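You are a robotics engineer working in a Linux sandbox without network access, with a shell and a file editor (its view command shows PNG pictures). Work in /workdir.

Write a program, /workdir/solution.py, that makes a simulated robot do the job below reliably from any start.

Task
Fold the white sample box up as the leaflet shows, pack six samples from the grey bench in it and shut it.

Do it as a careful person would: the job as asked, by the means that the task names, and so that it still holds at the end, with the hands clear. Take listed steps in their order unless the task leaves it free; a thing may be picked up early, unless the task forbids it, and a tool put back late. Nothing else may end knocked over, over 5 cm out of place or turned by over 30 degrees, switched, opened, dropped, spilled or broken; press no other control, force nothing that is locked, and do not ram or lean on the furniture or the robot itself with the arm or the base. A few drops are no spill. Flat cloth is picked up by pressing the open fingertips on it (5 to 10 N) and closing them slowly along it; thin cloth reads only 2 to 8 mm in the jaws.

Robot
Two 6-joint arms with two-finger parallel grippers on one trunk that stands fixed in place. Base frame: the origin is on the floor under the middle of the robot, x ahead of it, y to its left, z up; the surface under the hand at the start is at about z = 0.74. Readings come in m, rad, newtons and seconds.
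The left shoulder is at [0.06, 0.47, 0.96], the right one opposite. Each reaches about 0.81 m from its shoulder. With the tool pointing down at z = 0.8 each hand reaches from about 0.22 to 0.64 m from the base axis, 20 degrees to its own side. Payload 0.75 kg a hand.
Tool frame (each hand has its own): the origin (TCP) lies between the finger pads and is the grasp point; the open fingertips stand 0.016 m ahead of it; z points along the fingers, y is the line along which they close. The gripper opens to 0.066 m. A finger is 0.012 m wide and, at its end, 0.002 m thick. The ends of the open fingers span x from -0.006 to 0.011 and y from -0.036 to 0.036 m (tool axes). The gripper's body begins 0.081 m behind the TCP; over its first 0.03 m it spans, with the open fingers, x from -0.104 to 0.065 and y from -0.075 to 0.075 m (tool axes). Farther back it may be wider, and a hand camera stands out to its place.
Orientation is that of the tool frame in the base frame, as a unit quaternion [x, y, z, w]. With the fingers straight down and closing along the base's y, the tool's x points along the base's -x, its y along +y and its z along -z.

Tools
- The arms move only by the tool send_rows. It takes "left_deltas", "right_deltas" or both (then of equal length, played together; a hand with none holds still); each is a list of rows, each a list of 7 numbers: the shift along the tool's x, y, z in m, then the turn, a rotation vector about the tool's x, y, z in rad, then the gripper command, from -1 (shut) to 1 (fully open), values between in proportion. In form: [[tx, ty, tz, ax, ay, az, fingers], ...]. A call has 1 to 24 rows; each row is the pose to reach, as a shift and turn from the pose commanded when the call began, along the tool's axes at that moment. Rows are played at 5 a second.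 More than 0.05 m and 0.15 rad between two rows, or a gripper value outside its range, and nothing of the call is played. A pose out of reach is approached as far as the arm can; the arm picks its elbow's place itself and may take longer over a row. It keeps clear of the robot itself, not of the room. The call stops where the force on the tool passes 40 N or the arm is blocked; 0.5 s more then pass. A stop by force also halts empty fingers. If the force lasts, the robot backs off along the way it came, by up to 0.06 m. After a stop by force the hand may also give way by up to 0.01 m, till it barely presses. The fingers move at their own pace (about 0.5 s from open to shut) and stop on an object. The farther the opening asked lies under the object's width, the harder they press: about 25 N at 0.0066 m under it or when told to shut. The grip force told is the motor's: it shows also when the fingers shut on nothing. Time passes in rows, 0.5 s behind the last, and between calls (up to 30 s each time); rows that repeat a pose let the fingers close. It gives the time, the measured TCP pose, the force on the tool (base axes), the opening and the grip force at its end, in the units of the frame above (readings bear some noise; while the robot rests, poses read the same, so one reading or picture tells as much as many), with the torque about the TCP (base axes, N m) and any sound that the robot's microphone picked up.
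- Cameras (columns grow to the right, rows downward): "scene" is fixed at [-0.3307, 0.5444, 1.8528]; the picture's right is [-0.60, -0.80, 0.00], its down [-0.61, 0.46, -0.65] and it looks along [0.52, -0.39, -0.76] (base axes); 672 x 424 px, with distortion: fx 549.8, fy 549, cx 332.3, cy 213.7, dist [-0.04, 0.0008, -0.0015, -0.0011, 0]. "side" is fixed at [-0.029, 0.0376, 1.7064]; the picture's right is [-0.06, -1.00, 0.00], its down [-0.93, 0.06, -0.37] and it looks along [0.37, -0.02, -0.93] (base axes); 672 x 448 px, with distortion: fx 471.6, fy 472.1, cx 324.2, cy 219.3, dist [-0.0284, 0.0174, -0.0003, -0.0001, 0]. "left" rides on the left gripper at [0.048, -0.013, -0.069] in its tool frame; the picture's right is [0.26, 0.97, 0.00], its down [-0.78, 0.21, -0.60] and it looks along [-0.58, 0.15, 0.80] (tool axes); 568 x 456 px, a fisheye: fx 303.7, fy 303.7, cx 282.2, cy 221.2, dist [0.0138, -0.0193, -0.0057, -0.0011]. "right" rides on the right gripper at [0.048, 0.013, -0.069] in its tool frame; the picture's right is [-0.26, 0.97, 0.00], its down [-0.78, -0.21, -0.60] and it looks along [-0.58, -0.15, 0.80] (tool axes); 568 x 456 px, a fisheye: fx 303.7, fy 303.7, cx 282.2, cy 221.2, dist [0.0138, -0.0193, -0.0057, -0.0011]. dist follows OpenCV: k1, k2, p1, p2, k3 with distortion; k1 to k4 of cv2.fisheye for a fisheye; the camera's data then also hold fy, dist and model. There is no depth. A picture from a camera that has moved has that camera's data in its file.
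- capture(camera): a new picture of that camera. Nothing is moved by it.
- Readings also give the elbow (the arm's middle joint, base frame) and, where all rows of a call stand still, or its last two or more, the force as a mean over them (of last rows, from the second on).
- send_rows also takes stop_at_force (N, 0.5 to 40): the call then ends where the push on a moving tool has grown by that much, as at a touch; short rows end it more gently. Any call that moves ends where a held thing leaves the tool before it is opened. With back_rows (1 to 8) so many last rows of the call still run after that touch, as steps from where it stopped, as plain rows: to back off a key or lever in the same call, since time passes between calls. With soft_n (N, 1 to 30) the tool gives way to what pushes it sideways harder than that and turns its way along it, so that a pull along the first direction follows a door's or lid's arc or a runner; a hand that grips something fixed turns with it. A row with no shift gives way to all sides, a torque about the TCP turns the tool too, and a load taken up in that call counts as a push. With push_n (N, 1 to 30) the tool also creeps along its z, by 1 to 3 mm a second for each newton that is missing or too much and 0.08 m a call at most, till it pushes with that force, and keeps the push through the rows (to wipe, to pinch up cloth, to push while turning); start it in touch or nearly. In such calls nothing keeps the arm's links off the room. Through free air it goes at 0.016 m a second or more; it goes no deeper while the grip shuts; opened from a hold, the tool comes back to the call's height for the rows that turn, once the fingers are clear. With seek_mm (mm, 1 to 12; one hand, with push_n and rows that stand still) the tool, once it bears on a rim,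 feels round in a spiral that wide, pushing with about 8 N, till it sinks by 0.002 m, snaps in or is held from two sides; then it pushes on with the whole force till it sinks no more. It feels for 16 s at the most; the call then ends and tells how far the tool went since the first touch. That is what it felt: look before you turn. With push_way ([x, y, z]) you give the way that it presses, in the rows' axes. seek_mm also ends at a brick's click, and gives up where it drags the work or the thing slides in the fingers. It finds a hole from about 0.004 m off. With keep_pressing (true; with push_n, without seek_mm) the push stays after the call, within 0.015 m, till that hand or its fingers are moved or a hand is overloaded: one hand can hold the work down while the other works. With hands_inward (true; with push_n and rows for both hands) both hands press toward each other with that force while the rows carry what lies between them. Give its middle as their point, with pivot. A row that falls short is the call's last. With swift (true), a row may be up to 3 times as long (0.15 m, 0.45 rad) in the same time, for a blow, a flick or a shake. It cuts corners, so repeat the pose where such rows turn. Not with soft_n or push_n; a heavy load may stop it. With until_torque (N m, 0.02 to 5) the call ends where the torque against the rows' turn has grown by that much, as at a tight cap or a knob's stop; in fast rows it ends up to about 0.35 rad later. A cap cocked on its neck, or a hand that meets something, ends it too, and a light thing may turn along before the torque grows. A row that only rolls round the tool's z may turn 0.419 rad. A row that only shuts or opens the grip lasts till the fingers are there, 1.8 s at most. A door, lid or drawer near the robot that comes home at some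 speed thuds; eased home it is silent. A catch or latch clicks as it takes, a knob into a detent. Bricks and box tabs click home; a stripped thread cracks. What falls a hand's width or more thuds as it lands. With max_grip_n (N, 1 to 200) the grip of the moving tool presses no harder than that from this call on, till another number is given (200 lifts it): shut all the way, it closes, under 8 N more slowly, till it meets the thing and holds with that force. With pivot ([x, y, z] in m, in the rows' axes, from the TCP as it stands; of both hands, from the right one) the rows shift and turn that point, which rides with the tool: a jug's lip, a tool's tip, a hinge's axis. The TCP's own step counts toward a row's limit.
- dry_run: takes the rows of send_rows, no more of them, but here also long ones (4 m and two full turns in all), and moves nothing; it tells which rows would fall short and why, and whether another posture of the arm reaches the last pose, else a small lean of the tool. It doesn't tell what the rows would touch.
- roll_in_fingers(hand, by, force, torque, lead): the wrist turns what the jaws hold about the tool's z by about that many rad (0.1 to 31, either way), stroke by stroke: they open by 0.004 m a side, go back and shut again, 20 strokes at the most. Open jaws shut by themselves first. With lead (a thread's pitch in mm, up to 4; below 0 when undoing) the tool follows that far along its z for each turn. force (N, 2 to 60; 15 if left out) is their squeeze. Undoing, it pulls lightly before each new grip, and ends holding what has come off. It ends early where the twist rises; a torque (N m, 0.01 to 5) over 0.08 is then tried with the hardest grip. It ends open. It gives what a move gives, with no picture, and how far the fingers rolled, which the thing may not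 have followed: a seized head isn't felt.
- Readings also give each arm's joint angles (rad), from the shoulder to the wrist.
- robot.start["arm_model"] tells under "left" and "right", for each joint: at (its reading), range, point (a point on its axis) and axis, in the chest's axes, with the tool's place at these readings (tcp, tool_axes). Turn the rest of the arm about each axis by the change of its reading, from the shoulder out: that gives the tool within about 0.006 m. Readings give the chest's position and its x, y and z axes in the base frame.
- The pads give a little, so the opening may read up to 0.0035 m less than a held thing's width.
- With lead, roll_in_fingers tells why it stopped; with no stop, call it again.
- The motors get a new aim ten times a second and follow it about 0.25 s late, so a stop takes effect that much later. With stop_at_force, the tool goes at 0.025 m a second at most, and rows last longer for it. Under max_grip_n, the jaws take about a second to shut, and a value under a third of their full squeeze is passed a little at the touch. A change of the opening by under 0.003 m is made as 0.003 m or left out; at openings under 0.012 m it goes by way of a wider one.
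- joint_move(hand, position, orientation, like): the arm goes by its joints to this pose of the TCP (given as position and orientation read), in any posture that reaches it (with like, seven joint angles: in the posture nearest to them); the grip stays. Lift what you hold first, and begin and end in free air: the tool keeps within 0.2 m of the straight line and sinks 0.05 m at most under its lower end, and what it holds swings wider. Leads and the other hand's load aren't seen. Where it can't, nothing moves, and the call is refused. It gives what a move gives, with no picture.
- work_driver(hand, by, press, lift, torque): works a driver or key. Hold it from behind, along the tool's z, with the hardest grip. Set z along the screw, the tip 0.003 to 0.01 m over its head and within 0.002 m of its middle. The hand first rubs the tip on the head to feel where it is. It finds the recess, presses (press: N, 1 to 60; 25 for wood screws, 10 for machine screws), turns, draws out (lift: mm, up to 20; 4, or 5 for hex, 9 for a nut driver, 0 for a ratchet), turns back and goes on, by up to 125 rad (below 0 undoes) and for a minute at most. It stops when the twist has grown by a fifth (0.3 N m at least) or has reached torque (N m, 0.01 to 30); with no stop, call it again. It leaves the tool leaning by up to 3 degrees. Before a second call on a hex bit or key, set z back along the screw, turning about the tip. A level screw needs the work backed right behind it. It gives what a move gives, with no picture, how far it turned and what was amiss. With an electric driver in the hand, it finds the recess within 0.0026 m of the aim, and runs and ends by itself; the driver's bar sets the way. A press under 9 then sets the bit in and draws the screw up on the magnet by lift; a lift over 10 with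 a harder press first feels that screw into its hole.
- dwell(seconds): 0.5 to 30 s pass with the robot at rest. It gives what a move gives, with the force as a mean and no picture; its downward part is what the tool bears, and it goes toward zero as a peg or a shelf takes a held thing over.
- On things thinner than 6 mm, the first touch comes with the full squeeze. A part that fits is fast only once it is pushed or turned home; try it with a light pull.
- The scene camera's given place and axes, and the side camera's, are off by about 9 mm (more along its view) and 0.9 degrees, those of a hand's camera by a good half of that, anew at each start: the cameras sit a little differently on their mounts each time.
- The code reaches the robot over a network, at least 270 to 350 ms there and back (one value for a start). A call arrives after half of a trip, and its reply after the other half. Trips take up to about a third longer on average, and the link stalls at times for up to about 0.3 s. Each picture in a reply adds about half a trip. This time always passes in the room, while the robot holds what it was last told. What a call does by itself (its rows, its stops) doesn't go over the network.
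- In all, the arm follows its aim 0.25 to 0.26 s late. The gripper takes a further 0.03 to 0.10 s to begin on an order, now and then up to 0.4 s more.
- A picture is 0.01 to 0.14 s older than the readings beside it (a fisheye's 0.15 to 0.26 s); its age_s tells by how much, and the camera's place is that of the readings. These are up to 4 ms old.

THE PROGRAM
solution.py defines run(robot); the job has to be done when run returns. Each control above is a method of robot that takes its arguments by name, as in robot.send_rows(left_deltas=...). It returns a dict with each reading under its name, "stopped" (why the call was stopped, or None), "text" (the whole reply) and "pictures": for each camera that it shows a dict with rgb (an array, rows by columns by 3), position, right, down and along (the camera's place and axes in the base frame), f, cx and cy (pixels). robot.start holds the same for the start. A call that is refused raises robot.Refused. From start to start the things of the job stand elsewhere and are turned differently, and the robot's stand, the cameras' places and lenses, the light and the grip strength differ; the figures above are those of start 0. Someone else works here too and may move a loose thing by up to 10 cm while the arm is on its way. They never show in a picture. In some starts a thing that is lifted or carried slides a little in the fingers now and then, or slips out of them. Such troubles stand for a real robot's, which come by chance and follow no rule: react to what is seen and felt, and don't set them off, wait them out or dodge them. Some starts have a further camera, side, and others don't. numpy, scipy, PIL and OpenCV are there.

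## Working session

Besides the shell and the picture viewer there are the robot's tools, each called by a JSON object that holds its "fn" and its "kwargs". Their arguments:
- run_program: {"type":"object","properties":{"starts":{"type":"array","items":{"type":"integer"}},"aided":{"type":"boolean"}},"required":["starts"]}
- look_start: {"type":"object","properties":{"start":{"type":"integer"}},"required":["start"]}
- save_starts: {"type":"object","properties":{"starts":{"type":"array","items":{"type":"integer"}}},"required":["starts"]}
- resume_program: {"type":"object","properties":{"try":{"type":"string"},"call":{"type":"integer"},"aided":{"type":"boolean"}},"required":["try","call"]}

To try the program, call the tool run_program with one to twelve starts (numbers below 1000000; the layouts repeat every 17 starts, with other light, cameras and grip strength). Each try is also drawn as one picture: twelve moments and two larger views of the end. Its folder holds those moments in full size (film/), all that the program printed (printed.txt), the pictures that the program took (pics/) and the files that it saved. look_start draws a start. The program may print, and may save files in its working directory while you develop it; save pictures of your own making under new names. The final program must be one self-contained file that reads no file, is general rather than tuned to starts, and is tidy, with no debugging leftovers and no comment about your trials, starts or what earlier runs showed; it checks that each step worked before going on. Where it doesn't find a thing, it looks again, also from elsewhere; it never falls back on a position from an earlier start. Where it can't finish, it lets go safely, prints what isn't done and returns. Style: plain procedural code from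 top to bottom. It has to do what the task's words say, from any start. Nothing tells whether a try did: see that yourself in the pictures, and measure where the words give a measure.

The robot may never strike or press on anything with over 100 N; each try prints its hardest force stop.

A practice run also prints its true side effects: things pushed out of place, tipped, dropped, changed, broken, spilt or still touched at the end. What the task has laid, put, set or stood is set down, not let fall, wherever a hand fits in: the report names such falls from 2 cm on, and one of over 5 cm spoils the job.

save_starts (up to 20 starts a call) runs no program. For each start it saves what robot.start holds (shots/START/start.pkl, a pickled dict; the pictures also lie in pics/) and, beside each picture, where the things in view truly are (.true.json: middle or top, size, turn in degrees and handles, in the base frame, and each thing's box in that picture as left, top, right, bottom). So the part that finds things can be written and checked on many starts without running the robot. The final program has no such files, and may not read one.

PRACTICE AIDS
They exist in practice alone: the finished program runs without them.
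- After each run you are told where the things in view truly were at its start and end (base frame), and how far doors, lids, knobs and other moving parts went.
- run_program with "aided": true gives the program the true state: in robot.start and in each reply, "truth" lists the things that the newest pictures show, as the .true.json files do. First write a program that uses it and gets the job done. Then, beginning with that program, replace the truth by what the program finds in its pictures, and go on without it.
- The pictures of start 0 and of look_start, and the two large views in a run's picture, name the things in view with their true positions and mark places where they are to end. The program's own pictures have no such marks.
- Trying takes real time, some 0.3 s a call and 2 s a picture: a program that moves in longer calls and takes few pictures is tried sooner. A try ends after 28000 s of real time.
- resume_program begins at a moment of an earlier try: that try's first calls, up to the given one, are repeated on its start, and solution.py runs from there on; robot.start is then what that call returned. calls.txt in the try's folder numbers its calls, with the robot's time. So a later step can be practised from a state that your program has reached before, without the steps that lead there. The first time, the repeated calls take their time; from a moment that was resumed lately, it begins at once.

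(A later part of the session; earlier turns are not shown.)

View /workdir/tmp/a.png

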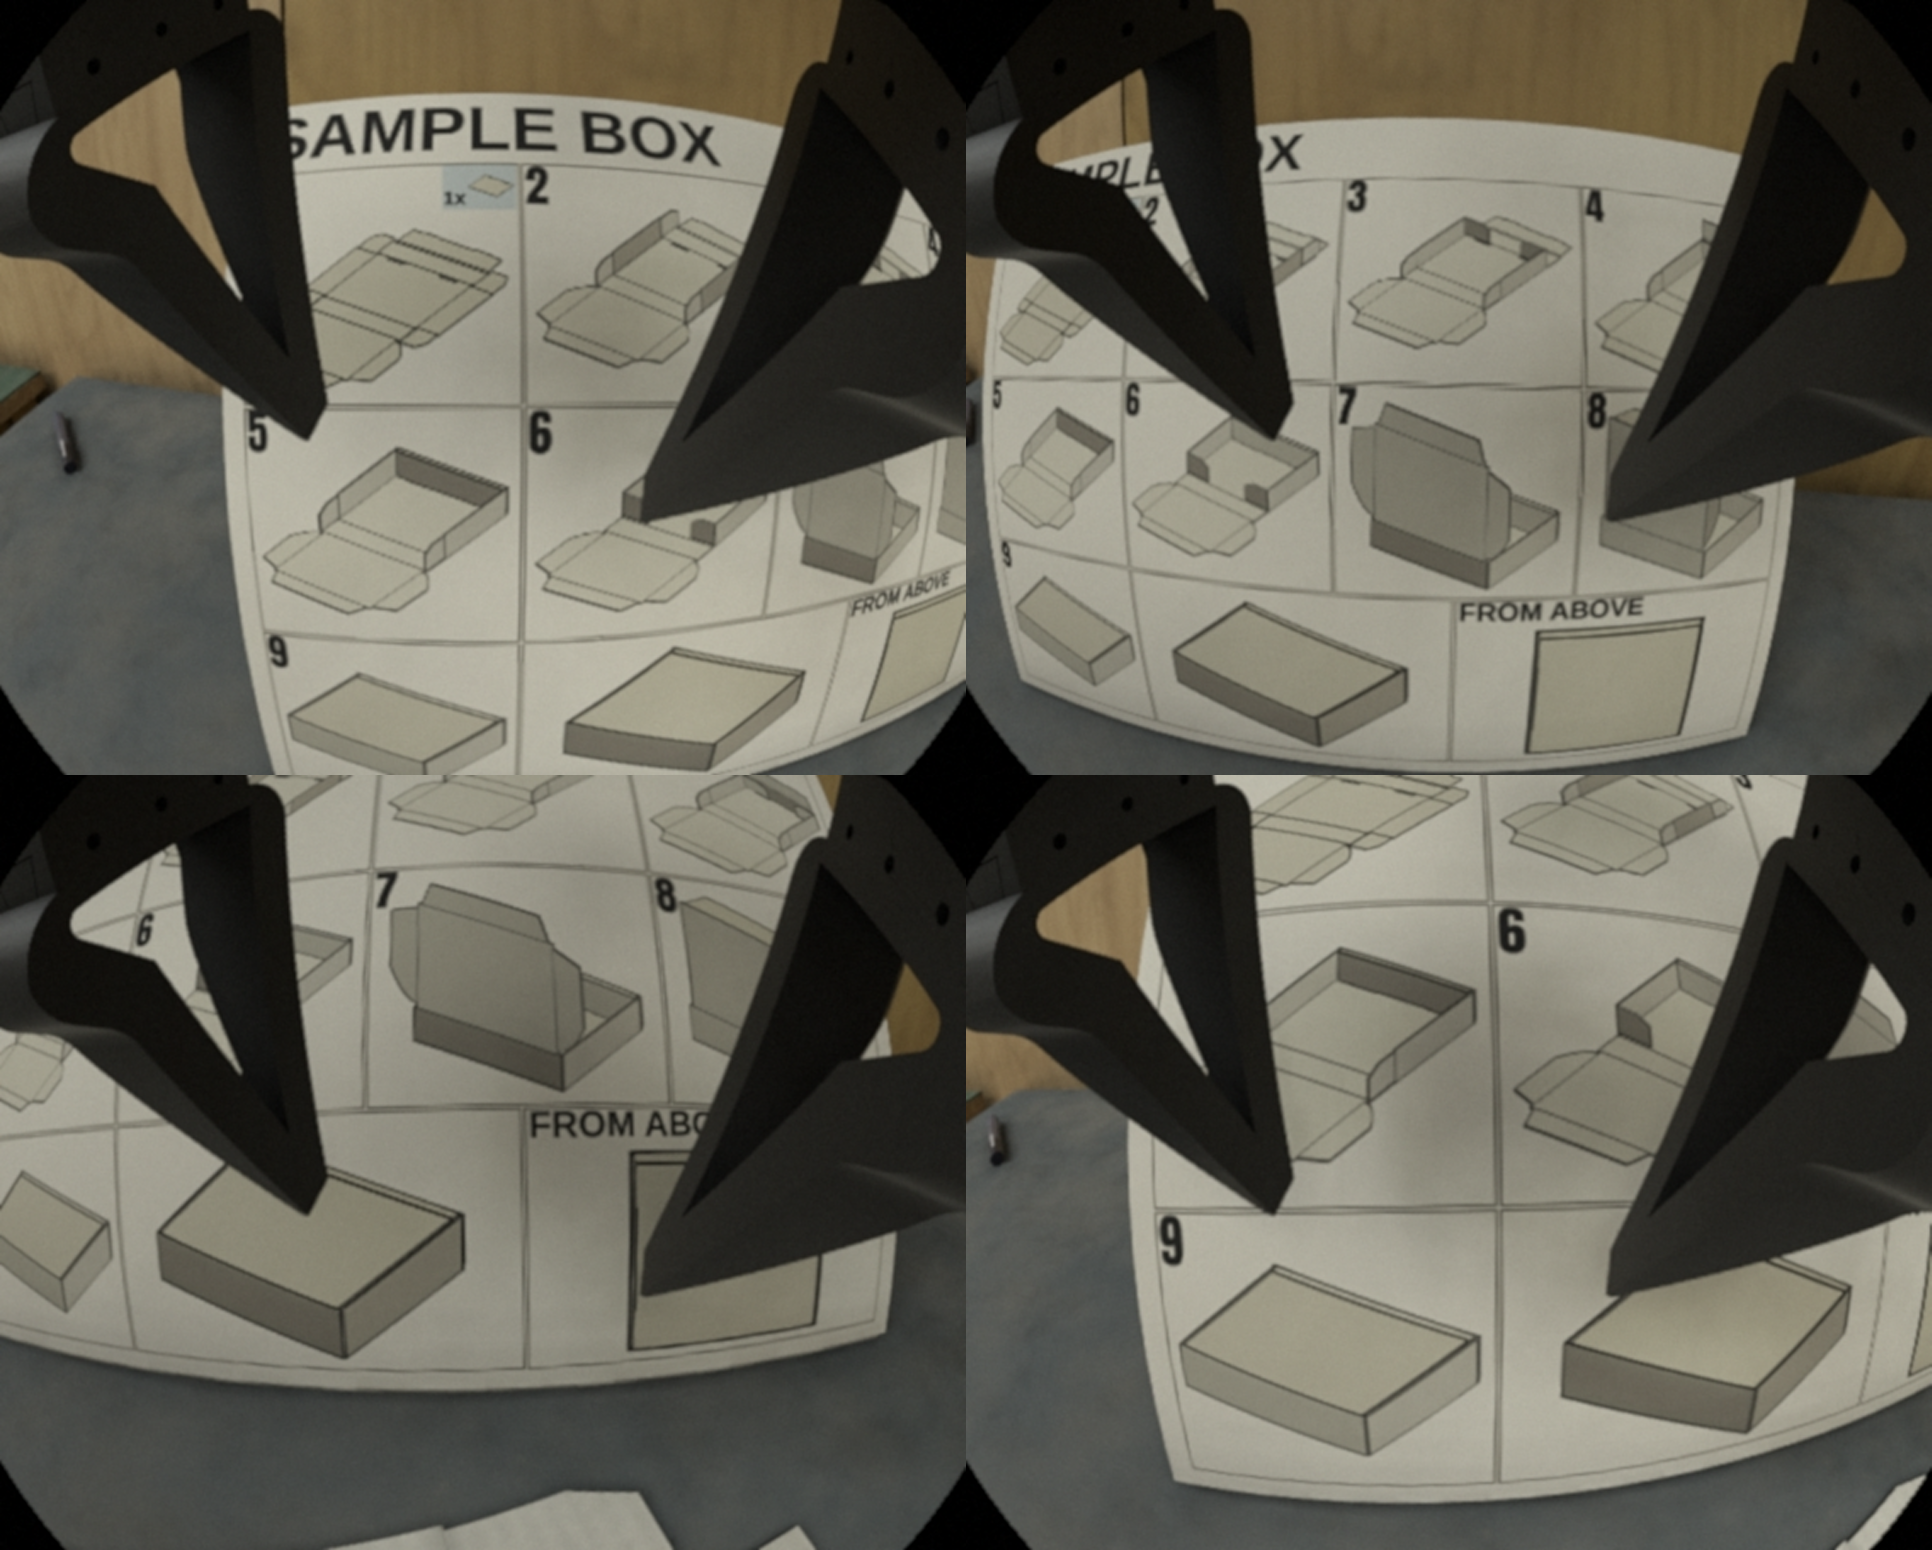

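```bash
cd /workdir
cat > solution.py <<'EOF'
import numpy as np, pickle, time
from scipy.spatial.transform import Rotation as Rot
def run(robot):
    s=robot.start
    print([a for a in dir(robot) if not a.startswith('_')])
    def look(hand,pos,R):
        try:
            r=robot.joint_move(hand=hand,position=list(pos),orientation=list(Rot.from_matrix(R).as_quat()))
            print(hand,pos,r[hand+'_position'],r[hand+'_joint angles'])
        except robot.Refused as e:
            print('refused',e)
    R0=np.array([[-1,0,0],[0,1,0],[0,0,-1.]]).T
    t=time.time()
    r=robot.send_rows(left_deltas=[[0,0,0.01,0,0,0,1]])
    print(time.time()-t,r['text'],r['pictures'].keys(),r.keys())
    t=time.time()
    r=robot.dry_run(left_deltas=[[0,0,0.01,0,0,0,1],[0,-0.5,0.01,0,0,0,1]])
    print(time.time()-t,r)
    Rt=Rot.from_euler('y',30,degrees=True).as_matrix()@R0
    for p in ([0.43,0.1,0.88],[0.43,0.25,0.88],[0.43,0.42,0.88],[0.33,0.25,0.88],[0.33,0.1,0.85],[0.4,0.1,0.80]):
        look('left',p,Rt)
        t=time.time()
        r=robot.capture(camera='left')
        print(time.time()-t)
    print([ (t['name'],t['box']) for t in r['truth'] if 'box' in t])
    # the right hand poses for the left camera
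    Rl=Rot.from_euler('z',-90,degrees=True).as_matrix()@Rot.from_euler('y',-50,degrees=True).as_matrix()@R0
    look('left',[0.33,0.1,0.93],Rl)
    for a in (0,45,90,135,180):
        look('right',[0.33,-0.06,0.9],Rot.from_euler('z',a,degrees=True).as_matrix()@R0)
        robot.capture(camera='left')
        robot.capture(camera='right')
    t=time.time()
    r=robot.send_rows(right_deltas=[[0,0,0.0,0,0,0,-1]]*24)
    print(time.time()-t)
    robot.capture(camera='left')
    robot.capture(camera='right')
    t=time.time()
    robot.dwell(seconds=20)
    print(time.time()-t)
EOF
```

```text
(no output)
```

{"fn": "run_program", "kwargs": {"starts": [1], "aided": true}}

```text
start 1: the program ran to its end; ended at 59 s after 34 calls; force stops 0; side effects: none; picture: runs/003_start1/film.png
truly, at the start (base frame, m): white sample box middle [0.374, 0.135, 0.741], turned 12.0 degrees; sample middle [0.51, -0.205, 0.749], turned -97.0 degrees; white sample box inside top [0.374, 0.137, 0.743], turned 12.0 degrees; sample middle [0.417, -0.132, 0.749], turned -105.0 degrees; sample middle [0.543, -0.086, 0.749], turned -62.0 degrees; sample middle [0.316, -0.118, 0.749], turned -105.0 degrees; sample middle [0.432, -0.264, 0.749], turned -88.0 degrees; sample middle [0.352, -0.233, 0.749], turned -60.0 degrees; white sample box front wall middle [0.396, 0.033, 0.741], turned to -0.0 degrees (shut 90.0, open 0.0); white sample box wall top middle [0.401, 0.008, 0.741], turned to -0.0 degrees (shut 90.0, open 0.0); white sample box left front ear middle [0.28, 0.006, 0.741], turned to -0.0 degrees (shut 90.0, open 0.0); white sample box left side middle [0.257, 0.11, 0.741], turned to 0.0 degrees (shut 90.0, open 0.0); white sample box inner wall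 middle [0.406, -0.017, 0.741], turned to 0.0 degrees (shut 90.0, open 0.0); white sample box right front ear middle [0.513, 0.055, 0.741], turned to -0.0 degrees (shut 90.0, open 0.0); white sample box back wall middle [0.353, 0.237, 0.741], turned to -0.0 degrees (shut 90.0, open 0.0); white sample box right side middle [0.491, 0.159, 0.741], turned to 0.0 degrees (shut 90.0, open 0.0)
truly, at the end (base frame, m): white sample box middle [0.374, 0.135, 0.741], turned 12.0 degrees; sample middle [0.51, -0.205, 0.749], turned -97.0 degrees; white sample box inside top [0.374, 0.137, 0.743], turned 12.0 degrees; sample middle [0.417, -0.132, 0.749], turned -105.0 degrees; sample middle [0.543, -0.086, 0.749], turned -62.0 degrees; sample middle [0.316, -0.118, 0.749], turned -105.0 degrees; sample middle [0.432, -0.264, 0.749], turned -88.0 degrees; sample middle [0.352, -0.233, 0.749], turned -60.0 degrees; white sample box left front ear middle [0.28, 0.006, 0.741], turned to -0.0 degrees (shut 90.0, open 0.0); white sample box inner wall middle [0.406, -0.017, 0.741], turned to 0.0 degrees (shut 90.0, open 0.0); white sample box wall top middle [0.401, 0.008, 0.741], turned to -0.0 degrees (shut 90.0, open 0.0); white sample box front wall middle [0.396, 0.033, 0.741], turned to -0.0 degrees (shut 90.0, open 0.0); white sample box left side middle [0.257, 0.11, 0.741], turned to 0.0 degrees (shut 90.0, open 0.0); white sample box back wall middle [0.353, 0.237, 0.741], turned to -0.0 degrees (shut 90.0, open 0.0); white sample box left back ear middle [0.236, 0.212, 0.741], turned to 0.0 degrees (shut 90.0, open 0.0); white sample box right side middle [0.491, 0.159, 0.741], turned to 0.0 degrees (shut 90.0, open 0.0)
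truly, parts that move: white sample box front wall turns from 90 (shut) to 0 (open) degrees: -0 at the start, -0 to -0 on the way, -0 at the end; white sample box wall top turns from 90 (shut) to 0 (open) degrees: -0 at the start, -0 to -0 on the way, -0 at the end; white sample box left front ear turns from 90 (shut) to 0 (open) degrees: -0 at the start, -0 to -0 on the way, -0 at the end; white sample box left side turns from 90 (shut) to 0 (open) degrees: 0 at the start, 0 to 0 on the way, 0 at the end; white sample box inner wall turns from 90 (shut) to 0 (open) degrees: 0 at the start, 0 to 0 on the way, 0 at the end; white sample box right front ear turns from 90 (shut) to 0 (open) degrees: -0 at the start, -0 to -0 on the way, -0 at the end; white sample box back wall turns from 90 (shut) to 0 (open) degrees: -0 at the start, -0 to -0 on the way, -0 at the end; white sample box right side turns from 90 (shut) to 0 (open) degrees: 0 at the start, 0 to 0 on the way, 0 at the end
93, -0.014, 0.741]], 'moves': 'turns', 'axis': [-0.98, -0.21, 0.0], 'pivot': [0.273, 0.034, 0.741], 'now': -0.0, 'shut_open': [90.0, 0.0]}, {'name': 'white sample box left side', 'centre': [0.257, 0.11, 0.741], 'moves': 'turns', 'axis': [-0.21, 0.98, 0.0], 'pivot': [0.28, 0.115, 0.741], 'now': 0.0, 'shut_open': [90.0, 0.0]}, {'name': 'white sample box inner wall', 'centre': [0.406, -0.017, 0.741], 'handles': [[0.409, -0.031, 0.741]], 'moves': 'turns', 'axis': [-0.98, -0.21, 0.0], 'pivot': [0.402, 0.004, 0.741], 'now': 0.0, 'shut_open': [90.0, 0.0]}, {'name': 'white sample box right front ear', 'centre': [0.513, 0.055, 0.741], 'handles': [[0.513, 0.032, 0.741]], 'moves': 'turns', 'axis': [-0.98, -0.21, 0.0], 'pivot': [0.507, 0.083, 0.741], 'now': -0.0, 'shut_open': [90.0, 0.0]}, {'name': 'white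 sample box back wall', 'centre': [0.353, 0.237, 0.741], 'moves': 'turns', 'axis': [0.98, 0.21, 0.0], 'pivot': [0.357, 0.215, 0.741], 'now': -0.0, 'shut_open': [90.0, 0.0]}, {'name': 'white sample box right side', 'centre': [0.491, 0.159, 0.741], 'moves': 'turns', 'axis': [0.21, -0.98, 0.0], 'pivot': [0.469, 0.155, 0.741], 'now': 0.0, 'shut_open': [90.0, 0.0]}], 'pictures': {}}
left [0.43, 0.1, 0.88] [0.4283, 0.1019, 0.8701] [0.668, 1.211, 0.0, 0.253, 0.36, 2.1, 0.796]
0.8557891845703125
left [0.43, 0.25, 0.88] [0.4267, 0.2497, 0.8647] [0.442, 0.726, 0.0, 1.223, 0.218, 1.707, 0.421]
0.9062385559082031
left [0.43, 0.42, 0.88] [0.4283, 0.4209, 0.8679] [0.105, 0.569, 0.0, 1.497, 0.052, 1.627, 0.105]
0.9531252384185791
left [0.33, 0.25, 0.88] [0.329, 0.2526, 0.8699] [0.534, 0.44, 0.0, 1.714, 0.257, 1.475, 0.44]
0.6707558631896973
left [0.33, 0.1, 0.85] [0.3269, 0.1052, 0.8429] [0.784, 0.749, 0.0, 1.251, 0.358, 1.552, 0.702]
0.8618814945220947
left [0.4, 0.1, 0.8] [0.3949, 0.1038, 0.791] [0.7, 1.038, 0.0, 0.866, 0.33, 1.669, 0.667]
0.6722688674926758
[]
left [0.33, 0.1, 0.93] [0.3266, 0.0994, 0.9179] [0.682, 0.204, 0.0, 2.061, 1.227, 0.688, -1.817]
right [0.33, -0.06, 0.9] [0.3265, -0.0652, 0.891] [0.988, 0.541, 0.0, 1.353, 0.003, 1.274, 0.977]
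right [0.33, -0.06, 0.9] [0.3274, -0.0644, 0.8914] [0.988, 0.545, 0.0, 1.349, 0.002, 1.274, 0.208]
right [0.33, -0.06, 0.9] [0.3273, -0.0644, 0.8916] [0.988, 0.545, 0.0, 1.347, 0.002, 1.276, -0.578]
right [0.33, -0.06, 0.9] [0.3274, -0.064, 0.8916] [0.988, 0.545, 0.0, 1.346, 0.002, 1.276, -1.365]
right [0.33, -0.06, 0.9] [0.3287, -0.0639, 0.8916] [0.988, 0.546, 0.0, 1.346, -0.002, 1.272, -2.143]
2.8699374198913574
8.784626960754395
```

```bash
cd /workdir; ls runs/; ls runs/003*/pics | grep png | tr '\n' ' '; cat runs/003*/printed.txt | cut -c1-900
```

```text
002_start0
003_start1
000_left.png 000_right.png 000_scene.png 000_side.png 004_left.png 007_left.png 009_left.png 011_left.png 014_left.png 016_left.png 020_left.png 021_right.png 023_left.png 024_right.png 027_left.png 028_right.png 030_left.png 031_right.png 034_left.png 035_right.png 038_left.png 039_right.png ['Refused', 'start']
0.505047082901001 clock: 1.0
left_position: [0.3482, 0.0607, 1.0102]
left_orientation: [0.003, 1.0, 0.011, -0.007]
left_force: [7.2, -9.9, 3.7]
left_ft_torque: [0.06, 0.11, -0.01]
left_width: 0.066
left_grasp_force: 0.1
left_joint angles: [0.958, 0.548, 0.0, 0.941, -0.002, 1.681, 0.953]
left_elbow: [0.1792, 0.3011, 1.1851]
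right_position: [0.3512, -0.225, 0.9844]
right_orientation: [-0.001, 1.0, -0.006, -0.008]
right_force: [-0.7, 0.6, -0.8]
right_ft_torque: [-0.01, -0.12, -0.03]
right_width: 0.066
right_grasp_force: 0.0
right_joint angles: [0.698, 0.11, 0.0, 1.688, 0.002, 1.363, 0.695]
right_elbow: [0.1311, -0.411, 1.2519]
left joints allow a turn about the tool's z of: [4.014, -2.094]
chest position: [-0.0001, 0.0, 0.96]
chest axes: [[1.0, 0.0, 0.0], [0.0, 1.0, 0.0], [0.0, 0.0, 1.0]] dict_keys([]) dict_keys(['stopped', 'text', 'clock', 'left_position', 'left_orientation', 'left_force', 'left_ft_torque', 'left_width', 'left_grasp_force', 'left_joint angles', 'left_elbow', 'right_position', 'right_orientation', 'right_force', 'right_ft_torque', 'right_width', 'right_grasp_force', 'right_joint angles', 'right_elbow', "left joints allow a turn about the tool's z of", 'chest position', 'chest axes', 'truth', 'pictures'])
0.23374533653259277 {'stopped': None, 'text': 'left hand would fall short: row 2 (row 2: the arm is stretched; short by 0.439 m and 0.0 rad; no clear posture reaches the last pose from here)', 'left hand would fall short': 'row 2 (row 2: the arm is stretched; short by 0.439 m and 0.0 rad; no clear posture reaches the last pose from here)', 'truth': [{'name': 'white sample box', 'centre': [0.374, 0.135, 0.741], 'size': [0.193, 0.163, 0.003], 'yaw': 12.0, 'tilt': 0, 'foot_top_z': [0.74, 0.743]}, {'name': 'sample', 'centre': [0.51, -0.205, 0.749], 'size': [0.046, 0.056, 0.018], 'yaw': -97.0, 'tilt': 0, 'foot_top_z': [0.74, 0.758]}, {'name': 'white sample box inside', 'top': [0.374, 0.137, 0.743], 'size': [0.166, 0.126], 'yaw': 12.0}, {'name': 'sample', 'centre': [0.417, -0.132, 0.749], 'size': [0.046, 0.056, 0.018], 'yaw': -105.0, 'tilt': 0, 'foot_top_z': [0.74, 0.758]}, {'name':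 'sample', 
left [0.43, 0.1, 0.88] [0.4283, 0.1019, 0.8701] [0.668, 1.211, 0.0, 0.253, 0.36, 2.1, 0.796]
0.8557891845703125
left [0.43, 0.25, 0.88] [0.4267, 0.2497, 0.8647] [0.442, 0.726, 0.0, 1.223, 0.218, 1.707, 0.421]
0.9062385559082031
left [0.43, 0.42, 0.88] [0.4283, 0.4209, 0.8679] [0.105, 0.569, 0.0, 1.497, 0.052, 1.627, 0.105]
0.9531252384185791
left [0.33, 0.25, 0.88] [0.329, 0.2526, 0.8699] [0.534, 0.44, 0.0, 1.714, 0.257, 1.475, 0.44]
0.6707558631896973
left [0.33, 0.1, 0.85] [0.3269, 0.1052, 0.8429] [0.784, 0.749, 0.0, 1.251, 0.358, 1.552, 0.702]
0.8618814945220947
left [0.4, 0.1, 0.8] [0.3949, 0.1038, 0.791] [0.7, 1.038, 0.0, 0.866, 0.33, 1.669, 0.667]
0.6722688674926758
[]
left [0.33, 0.1, 0.93] [0.3266, 0.0994, 0.9179] [0.682, 0.204, 0.0, 2.061, 1.227, 0.688, -1.817]
right [0.33, -0.06, 0.9] [0.3265, -0.0652, 0.891] [0.988, 0.541, 0.0, 1.353, 0.003, 1.274, 0.977]
right [0.33, -0.06, 0.9] [0.3274, -0.0644, 0.8914] [0.988, 0.545, 0.0, 1.349, 0.002, 1.274, 0.208]
right [0.33, -0.06, 0.9] [0.3273, -0.0644, 0.8916] [0.988, 0.545, 0.0, 1.347, 0.002, 1.276, -0.578]
right [0.33, -0.06, 0.9] [0.3274, -0.064, 0.8916] [0.988, 0.545, 0.0, 1.346, 0.002, 1.276, -1.365]
right [0.33, -0.06, 0.9] [0.3287, -0.0639, 0.8916] [0.988, 0.546, 0.0, 1.346, -0.002, 1.272, -2.143]
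2.8699374198913574
8.784626960754395
```

```bash
cd /workdir; cat > mont.py <<'EOF'
import sys,cv2,numpy as np,glob,os
def montage(files,cols=3,scale=1.0,out='tmp/a.png',gamma=1.0,labels=None):
    ims=[]
    for i,f in enumerate(files):
        im=cv2.imread(f) if isinstance(f,str) else f
        if gamma!=1: im=(255*(im/255.)**gamma).astype(np.uint8)
        im=cv2.resize(im,None,fx=scale,fy=scale,interpolation=cv2.INTER_AREA if scale<1 else cv2.INTER_CUBIC)
        lab=labels[i] if labels else (os.path.basename(f)[:-4] if isinstance(f,str) else '')
        cv2.putText(im,lab,(3,14),0,0.5,(0,255,255),1)
        ims.append(im)
    H=max(i.shape[0] for i in ims);W=max(i.shape[1] for i in ims)
    ims=[cv2.copyMakeBorder(i,0,H-i.shape[0],0,W-i.shape[1],cv2.BORDER_CONSTANT) for i in ims]
    while len(ims)%cols: ims.append(ims[0]*0)
    cv2.imwrite(out,np.vstack([np.hstack(ims[r:r+cols]) for r in range(0,len(ims),cols)]))
if __name__=='__main__':
    run=glob.glob(f'runs/{int(sys.argv[1]):03d}_*')[0]
    cols=int(sys.argv[2]);scale=float(sys.argv[3]);gamma=float(sys.argv[4])
    files=[]
    for p in sys.argv[5:]:
        files+=sorted(glob.glob(f'{run}/pics/{p}*.png')) or sorted(glob.glob(f'{run}/{p}*.png'))
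    montage(files,cols,scale,gamma=gamma)
EOF
python3 mont.py 3 3 1 0.6 007 009 014 020 023 027 030 034 038
```

```text
(no output)
```

View /workdir/tmp/a.png

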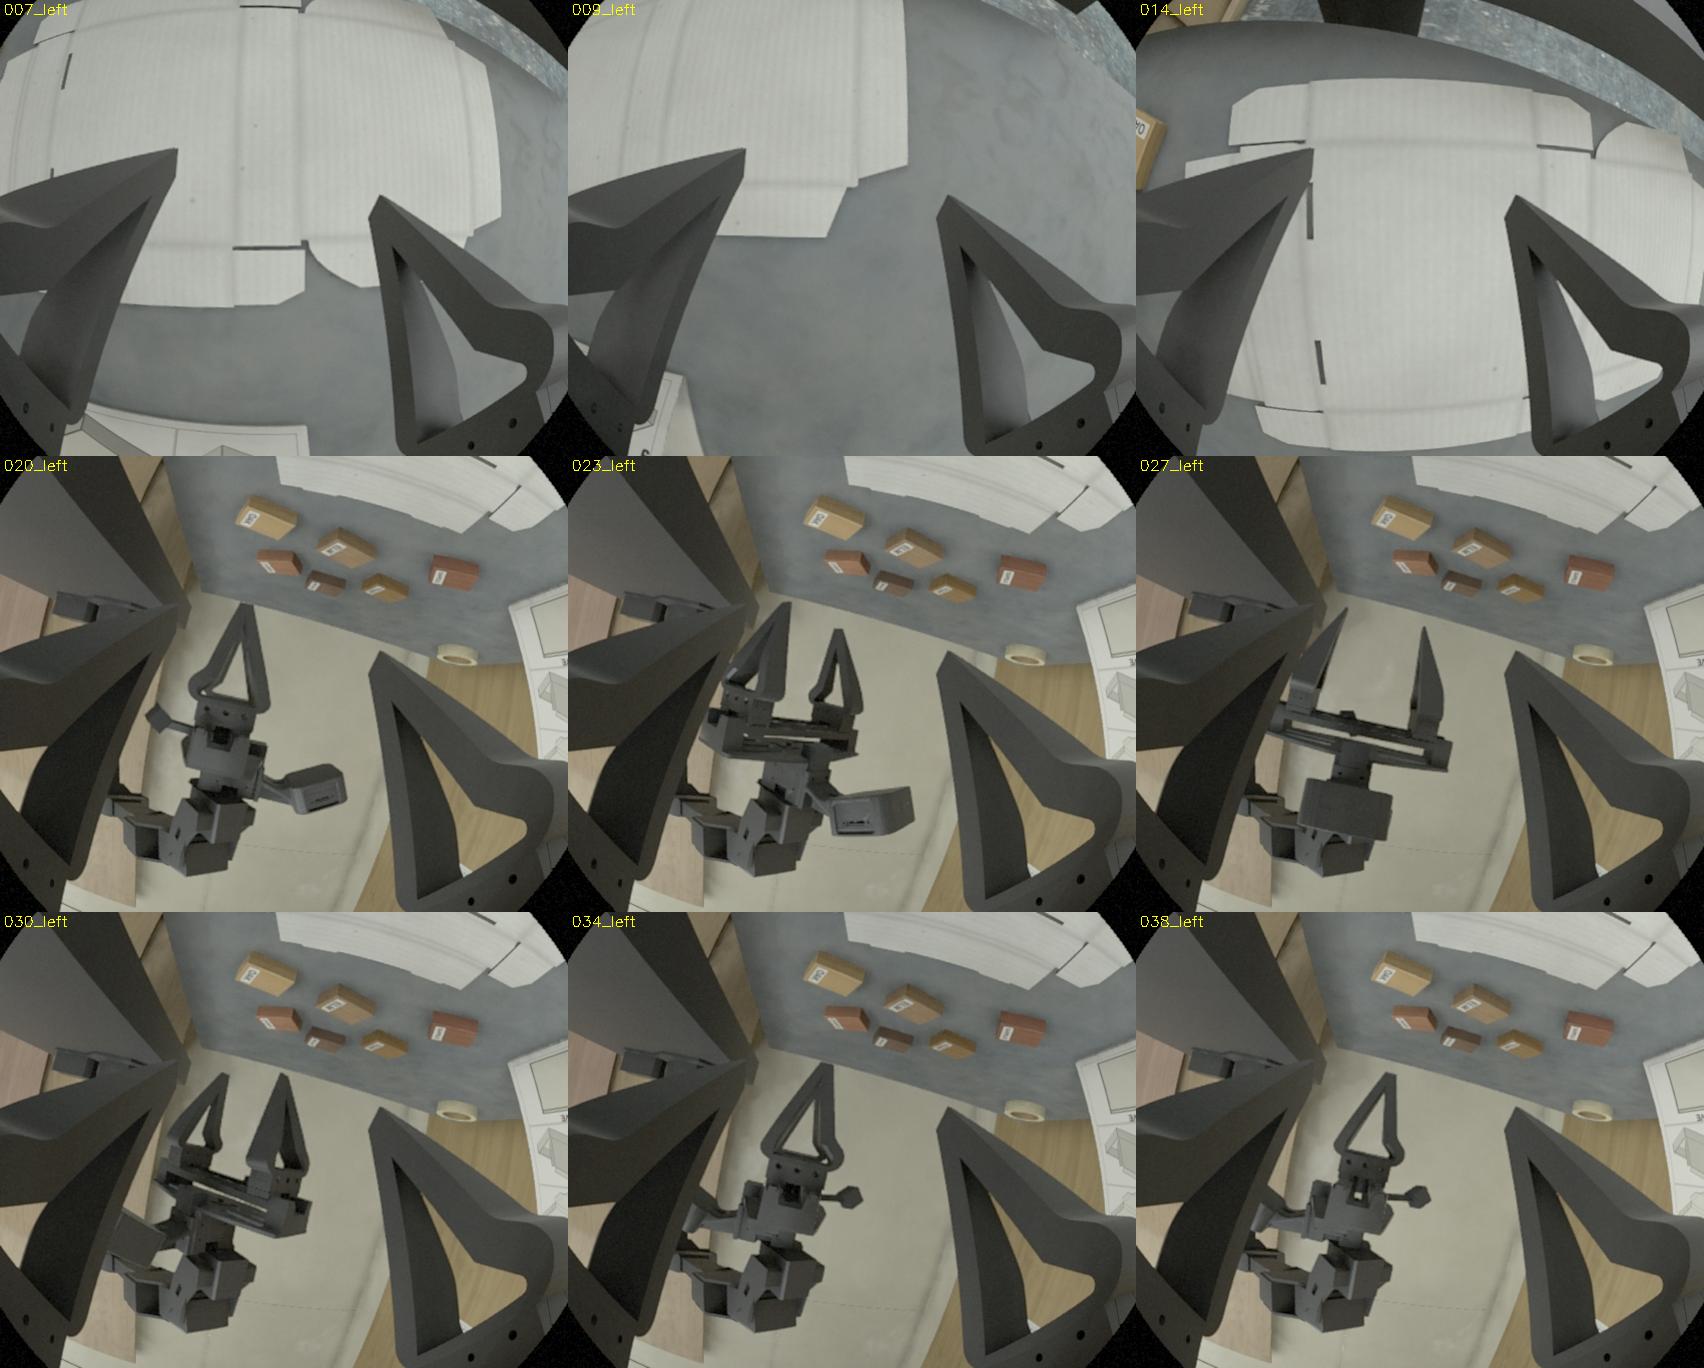

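```bash
cd /workdir; cat > dev.py <<'EOF'
import json,glob,pickle,os
import numpy as np,cv2
from scipy.spatial.transform import Rotation as Rot
np.set_printoptions(precision=4,suppress=True,linewidth=180)
def rundir(n,start=None):
    return sorted(glob.glob(f'/workdir/runs/{n:03d}_start{"*" if start is None else start}'))[0]
def loadpic(path):
    p=json.load(open(path[:-4]+'.json'))
    for k in ('position','right','down','along','dist'): p[k]=np.array(p[k],float)
    p['rgb']=cv2.imread(path)[:,:,::-1].copy()
    return p
def pose_of(p):
    T=np.eye(4);R=np.array([p['right'],p['down'],p['along']]).T
    T[:3,:3]=Rot.from_matrix(R).as_matrix();T[:3,3]=p['position'];return T
def proj(p,X,T=None):
    T=pose_of(p) if T is None else T
    c=(np.asarray(X)-T[:3,3])@T[:3,:3]
    d=p['dist']
    if p['model']=='fisheye':
        r=np.hypot(c[...,0],c[...,1])+1e-12;th=np.arctan2(r,c[...,2]);t2=th*th
        s=th*(1+t2*(d[0]+t2*(d[1]+t2*(d[2]+t2*d[3]))))/r
        s=np.where(th>1.35,1e3,s)
        x,y=c[...,0]*s,c[...,1]*s
    else:
        a,b=c[...,0]/c[...,2],c[...,1]/c[...,2];r2=a*a+b*b;k=1+r2*(d[0]+r2*(d[1]+r2*d[4]))
        x=a*k+2*d[2]*a*b+d[3]*(r2+2*a*a);y=b*k+d[2]*(r2+2*b*b)+2*d[3]*a*b
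    return np.stack([p['f']*x+p['cx'],p['fy']*y+p['cy']],-1)
def rays(p,uv):
    uv=np.asarray(uv,float).reshape(-1,1,2)
    K=np.array([[p['f'],0,p['cx']],[0,p['fy'],p['cy']],[0,0,1]])
    if p['model']=='fisheye': n=cv2.fisheye.undistortPoints(uv,K,p['dist'])
    else: n=cv2.undistortPoints(uv,K,p['dist'])
    v=np.c_[n.reshape(-1,2),np.ones(len(uv))]
    return v/np.linalg.norm(v,axis=1,keepdims=True)
def boxT(c,yaw):
    T=np.eye(4);T[:3,:3]=Rot.from_euler('z',yaw,degrees=True).as_matrix();T[:3,3]=c;return T
def rect(p,B,T=None,z=0.003,xr=(-.16,.16),yr=(-.2,.34),res=0.0005):
    xs=np.arange(xr[0],xr[1],res);ys=np.arange(yr[0],yr[1],res)
    Y,X=np.meshgrid(ys,xs)
    P=np.stack([X,Y,0*X+z],-1)@B[:3,:3].T+B[:3,3]
    uv=proj(p,P,T).astype(np.float32)
    return cv2.remap(p['rgb'][:,:,::-1].copy(),uv[...,0],uv[...,1],cv2.INTER_CUBIC)
EOF
python3 -c "
from dev import *
from mont import montage
p=loadpic('shots/11/pics/000_side.png')
a=rect(p,boxT([.48,.226,.74],1))
B=boxT([.374,.135,.74],12)
ims=[a]+[rect(loadpic(rundir(3)+f'/pics/{n}_left.png'),B) for n in ('007','011','014')]
ims=[np.clip((i-np.percentile(i,30)*1.)*255/(np.percentile(i,99.5)-np.percentile(i,30)),0,255).astype(np.uint8) for i in ims]
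montage(ims,2,0.9)
"
```

```text
(no output)
```

View /workdir/tmp/a.png

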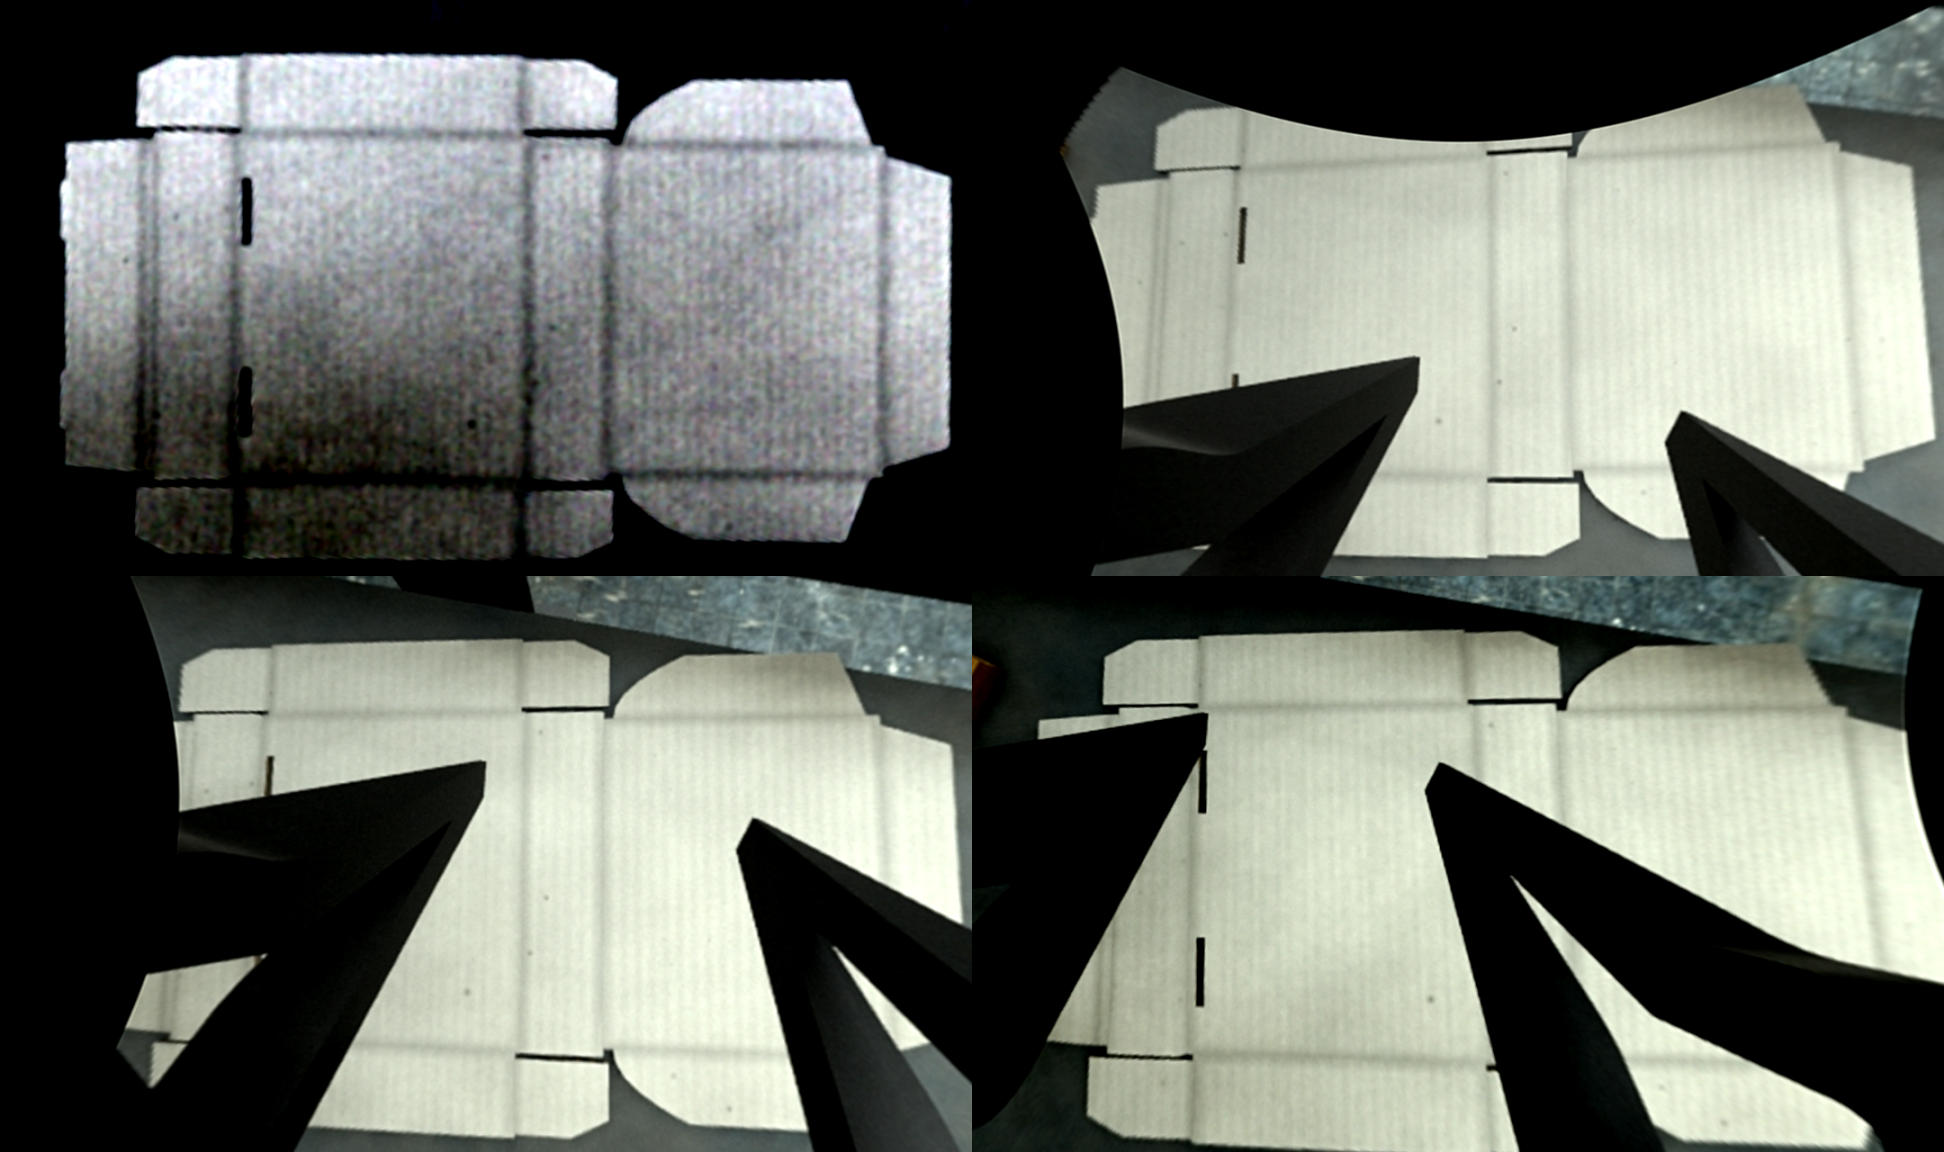

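```bash
cd /workdir; cat > kin.py <<'EOF'
import numpy as np
from scipy.spatial.transform import Rotation as Rot
def rot(ax,a):
    c,s=np.cos(a),np.sin(a)
    return np.array({'x':[[1,0,0],[0,c,-s],[0,s,c]],'y':[[c,0,s],[0,1,0],[-s,0,c]],'z':[[c,-s,0],[s,c,0],[0,0,1]]}[ax],float)
def frame(R,p):
    T=np.eye(4);T[:3,:3]=R;T[:3,3]=p;return T
SIGN={'left':np.array([-1,1,1,-1,1,-1.]),'right':np.array([1,1,1,1,1,1.])}
TOOL=np.array([[0,0,1],[0,1,0],[-1,0,0.]])
def fk(hand,q,full=False):
    q=np.asarray(q,float)
    if len(q)==7:q=np.delete(q,2)
    q=q*SIGN[hand]
    p0=np.array([.06,.47 if hand=='left' else -.47,.96])
    R1=rot('z',q[0]);R2=R1@rot('y',q[1]);e=p0+R2@[.06,0,.3]
    R3=R2@rot('y',q[2]-np.pi/2);w=e+R3@[.3,0,0]
    R4=R3@rot('x',q[3]);R5=R4@rot('y',q[4]);R6=R5@rot('x',q[5])
    T=frame(R6@TOOL,w+R6@[.1998,0,0])
    if full:
        ax=np.array([R1[:,2],R1[:,1],R1[:,1],R3[:,0],R4[:,1],R5[:,0]])*SIGN[hand][:,None]
        return T,ax,np.array([p0,p0,e,w,w,w])
    return T
def ik(hand,T,like=None):
    p0=np.array([.06,.47 if hand=='left' else -.47,.96])
    R6=T[:3,:3]@TOOL.T;w=T[:3,3]-R6[:,0]*.1998-p0
    a=np.arctan2(w[1],w[0]);r=np.hypot(w[0],w[1]);d=np.linalg.norm(w);L=np.hypot(.06,.3)
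    if d>L+.3-1e-4 or d<.05:return None
    q2=np.arctan2(r,w[2])-np.arccos((L*L+d*d-.09)/(2*L*d))-np.arctan2(.06,.3)
    q3=np.pi-np.arccos((L*L+.09-d*d)/(.6*L))+np.arctan2(.06,.3)
    M=(rot('z',a)@rot('y',q2+q3-np.pi/2)).T@R6
    q5=np.arccos(np.clip(M[0,0],-1,1));q4=np.arctan2(M[1,0],-M[2,0]);q6=np.arctan2(M[0,1],M[0,2])
    s=[np.array([a,q2,q3,q4,q5,q6]),np.array([a,q2,q3,q4-np.pi*np.sign(q4),-q5,q6-np.pi*np.sign(q6)])]
    s=[x*SIGN[hand] for x in s]
    if like is None:return s[0]
    return min(s,key=lambda x:np.abs(x-like).sum())
LO=np.array([-3.054,-1.815,.035,-3.054,-1.8326,-3.054]);HI=np.array([3.054,1.2217,3.1067,3.054,2.199,3.054])
def margin(hand,T):
    q=ik(hand,T)
    if q is None:return -1
    return min((q-LO).min(),(HI-q).min(),q[2]-.197)
EOF
python3 -c "
from dev import *
from kin import *
for i in (0,3,14):
  s=pickle.load(open(f'shots/{i}/start.pkl','rb'))
  for h in ('left','right'):
    m=s['arm_model'][h];T=fk(h,m['at'])
    print(h,T[:3,3]-[0,0,.96]-m['tcp'],np.abs(T[:3,:3]-np.array(m['tool_axes']).T).max(),np.abs(ik(h,T)-np.delete(m['at'],2)).max(),s['chest position'])
print(fk('left',[0.682, 0.204, 0.0, 2.061, 1.227, 0.688, -1.817])[:3,3],[0.3266, 0.0994, 0.9179])
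print(fk('left',[0.668, 1.211, 0.0, 0.253, 0.36, 2.1, 0.796])[:3,3],[0.4283, 0.1019, 0.8701])
"

```

```text
left [ 0.0002 -0.0003 -0.0002] 0.0007701979826246963 2.220446049250313e-16 [-0.0001, 0.0, 0.96]
right [ 0.0002  0.0003 -0.0002] 0.000830743215940552 3.3306690738754696e-16 [-0.0001, 0.0, 0.96]
left [ 0.0002 -0.0003 -0.0001] 0.000810279805517484 2.220446049250313e-16 [0.0001, -0.0001, 0.9601]
right [ 0.0002  0.0004 -0.0002] 0.0007667734868331199 2.220446049250313e-16 [0.0001, -0.0001, 0.9601]
left [ 0.0003 -0.0002 -0.0001] 0.0008236885460979376 4.440892098500626e-16 [-0.0, 0.0001, 0.9601]
right [ 0.0003  0.0003 -0.0002] 0.0007023308417592258 2.220446049250313e-16 [-0.0, 0.0001, 0.9601]
[0.3273 0.0991 0.9181] [0.3266, 0.0994, 0.9179]
[0.4283 0.102  0.8702] [0.4283, 0.1019, 0.8701]
```

```bash
cd /workdir; cat > mot0.py <<'EOF'
import pickle
S={'cmd':{},'grip':{'left':1.,'right':1.},'log':[]}
def reading(r,h): return frame(Rot.from_quat(r[h+'_orientation']).as_matrix(),r[h+'_position'])
def begin(robot):
    S['robot']=robot;S['r']=robot.start
    for h in ('left','right'):S['cmd'][h]=reading(robot.start,h)
def lerp(A,B,t):
    return frame(A[:3,:3]@Rot.from_rotvec(t*Rot.from_matrix(A[:3,:3].T@B[:3,:3]).as_rotvec()).as_matrix(),A[:3,3]*(1-t)+B[:3,3]*t)
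def play(paths,grips=None,**kw):
    n=max(len(p) for p in paths.values())
    for i in range(0,n,24):
        args={};end={}
        for h,p in paths.items():
            C=S['cmd'][h];rows=[]
            if grips and h in grips:S['grip'][h]=grips[h]
            for k in range(i,min(n,i+24)):
                T=p[min(k,len(p)-1)];D=np.linalg.inv(C)@T
                rows.append([*map(float,D[:3,3]),*map(float,Rot.from_matrix(D[:3,:3]).as_rotvec()),float(S['grip'][h])])
            args[h+'_deltas']=rows;end[h]=T
        r=S['robot'].send_rows(**args,**kw);S['r']=r
        S['cmd'].update(end)
        S['log'].append(dict(r={k:v for k,v in r.items() if k!='pictures'},cmd=dict(S['cmd'])))
        if r['stopped']:print('STOP',r['stopped']);break
    return r
def line(h,T,step=.03,turn=.12,A=None):
    A=S['cmd'][h] if A is None else A
    n=int(max(np.linalg.norm(T[:3,3]-A[:3,3])/step,Rot.from_matrix(A[:3,:3].T@T[:3,:3]).magnitude()/turn))+1
    return [lerp(A,T,(k+1)/n) for k in range(n)]
def go(h,T,grip=None,step=.03,hold=1,**kw):
    return play({h:line(h,T,step)+[T]*hold},None if grip is None else {h:grip},**kw)
def snap(cam):
    r=S['robot'].capture(camera=cam)
    S['log'].append(dict(pic=r['pictures'][cam],cam=cam,r={k:v for k,v in S['r'].items() if k!='pictures'},cmd=dict(S['cmd']),truth=r.get('truth')))
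    return r['pictures'][cam]
def dump():
    pickle.dump(S['log'],open('log.pkl','wb'))
DOWN=np.diag([-1.,1,-1])
EOF
cat > exp.py <<'EOF'
def run(robot):
    begin(robot)
    rng=np.random.default_rng(1)
    b=[t for t in robot.start['truth'] if t['name']=='white sample box'][0]
    c=np.array(b['centre'])
    for h,n in (('left',40),('right',24)):
        home=S['cmd'][h]
        k=0
        while k<n:
            R=Rot.from_rotvec(np.r_[rng.uniform(-.7,.7,2),0]).as_matrix()@rot('z',rng.uniform(-1.6,1.6)+(0 if h=='left' else .8))@DOWN
            aim=c+[rng.uniform(-.05,.05),rng.uniform(-.08,.1) if h=='left' else rng.uniform(-.15,0),0]
            v=R@np.array([-.4,0,.92]);p=aim-v*rng.uniform(.15,.33)-R@[.048,0,-.069]
            T=frame(R,p)
            if p[2]<.82 or margin(h,T)<.25 or not .27<p[0]<.5 or (h=='left' and p[1]<.05) or ik(h,T)[4]<.4 or abs(ik(h,T)[3])>1.3:continue
            if any(margin(h,x)<.1 for x in line(h,T)):continue
            g=[1,-1,0][k%3]
            go(h,T,grip=g,hold=3);snap(h);k+=1
            if k%8==0:
                for d in ([.006,0,0],[-.006,0,0],[0,.006,0],[0,-.006,0],[0,0,.006],[0,0,-.006]):
                    go(h,frame(R,p+np.array(d)*4));go(h,T,hold=3);snap(h)
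        go(h,frame(DOWN,[.33,.45 if h=='left' else -.3,1.0]))
    snap('scene');snap('side')
    dump()
EOF
cat kin.py mot0.py exp.py > solution.py
```

```text
(no output)
```

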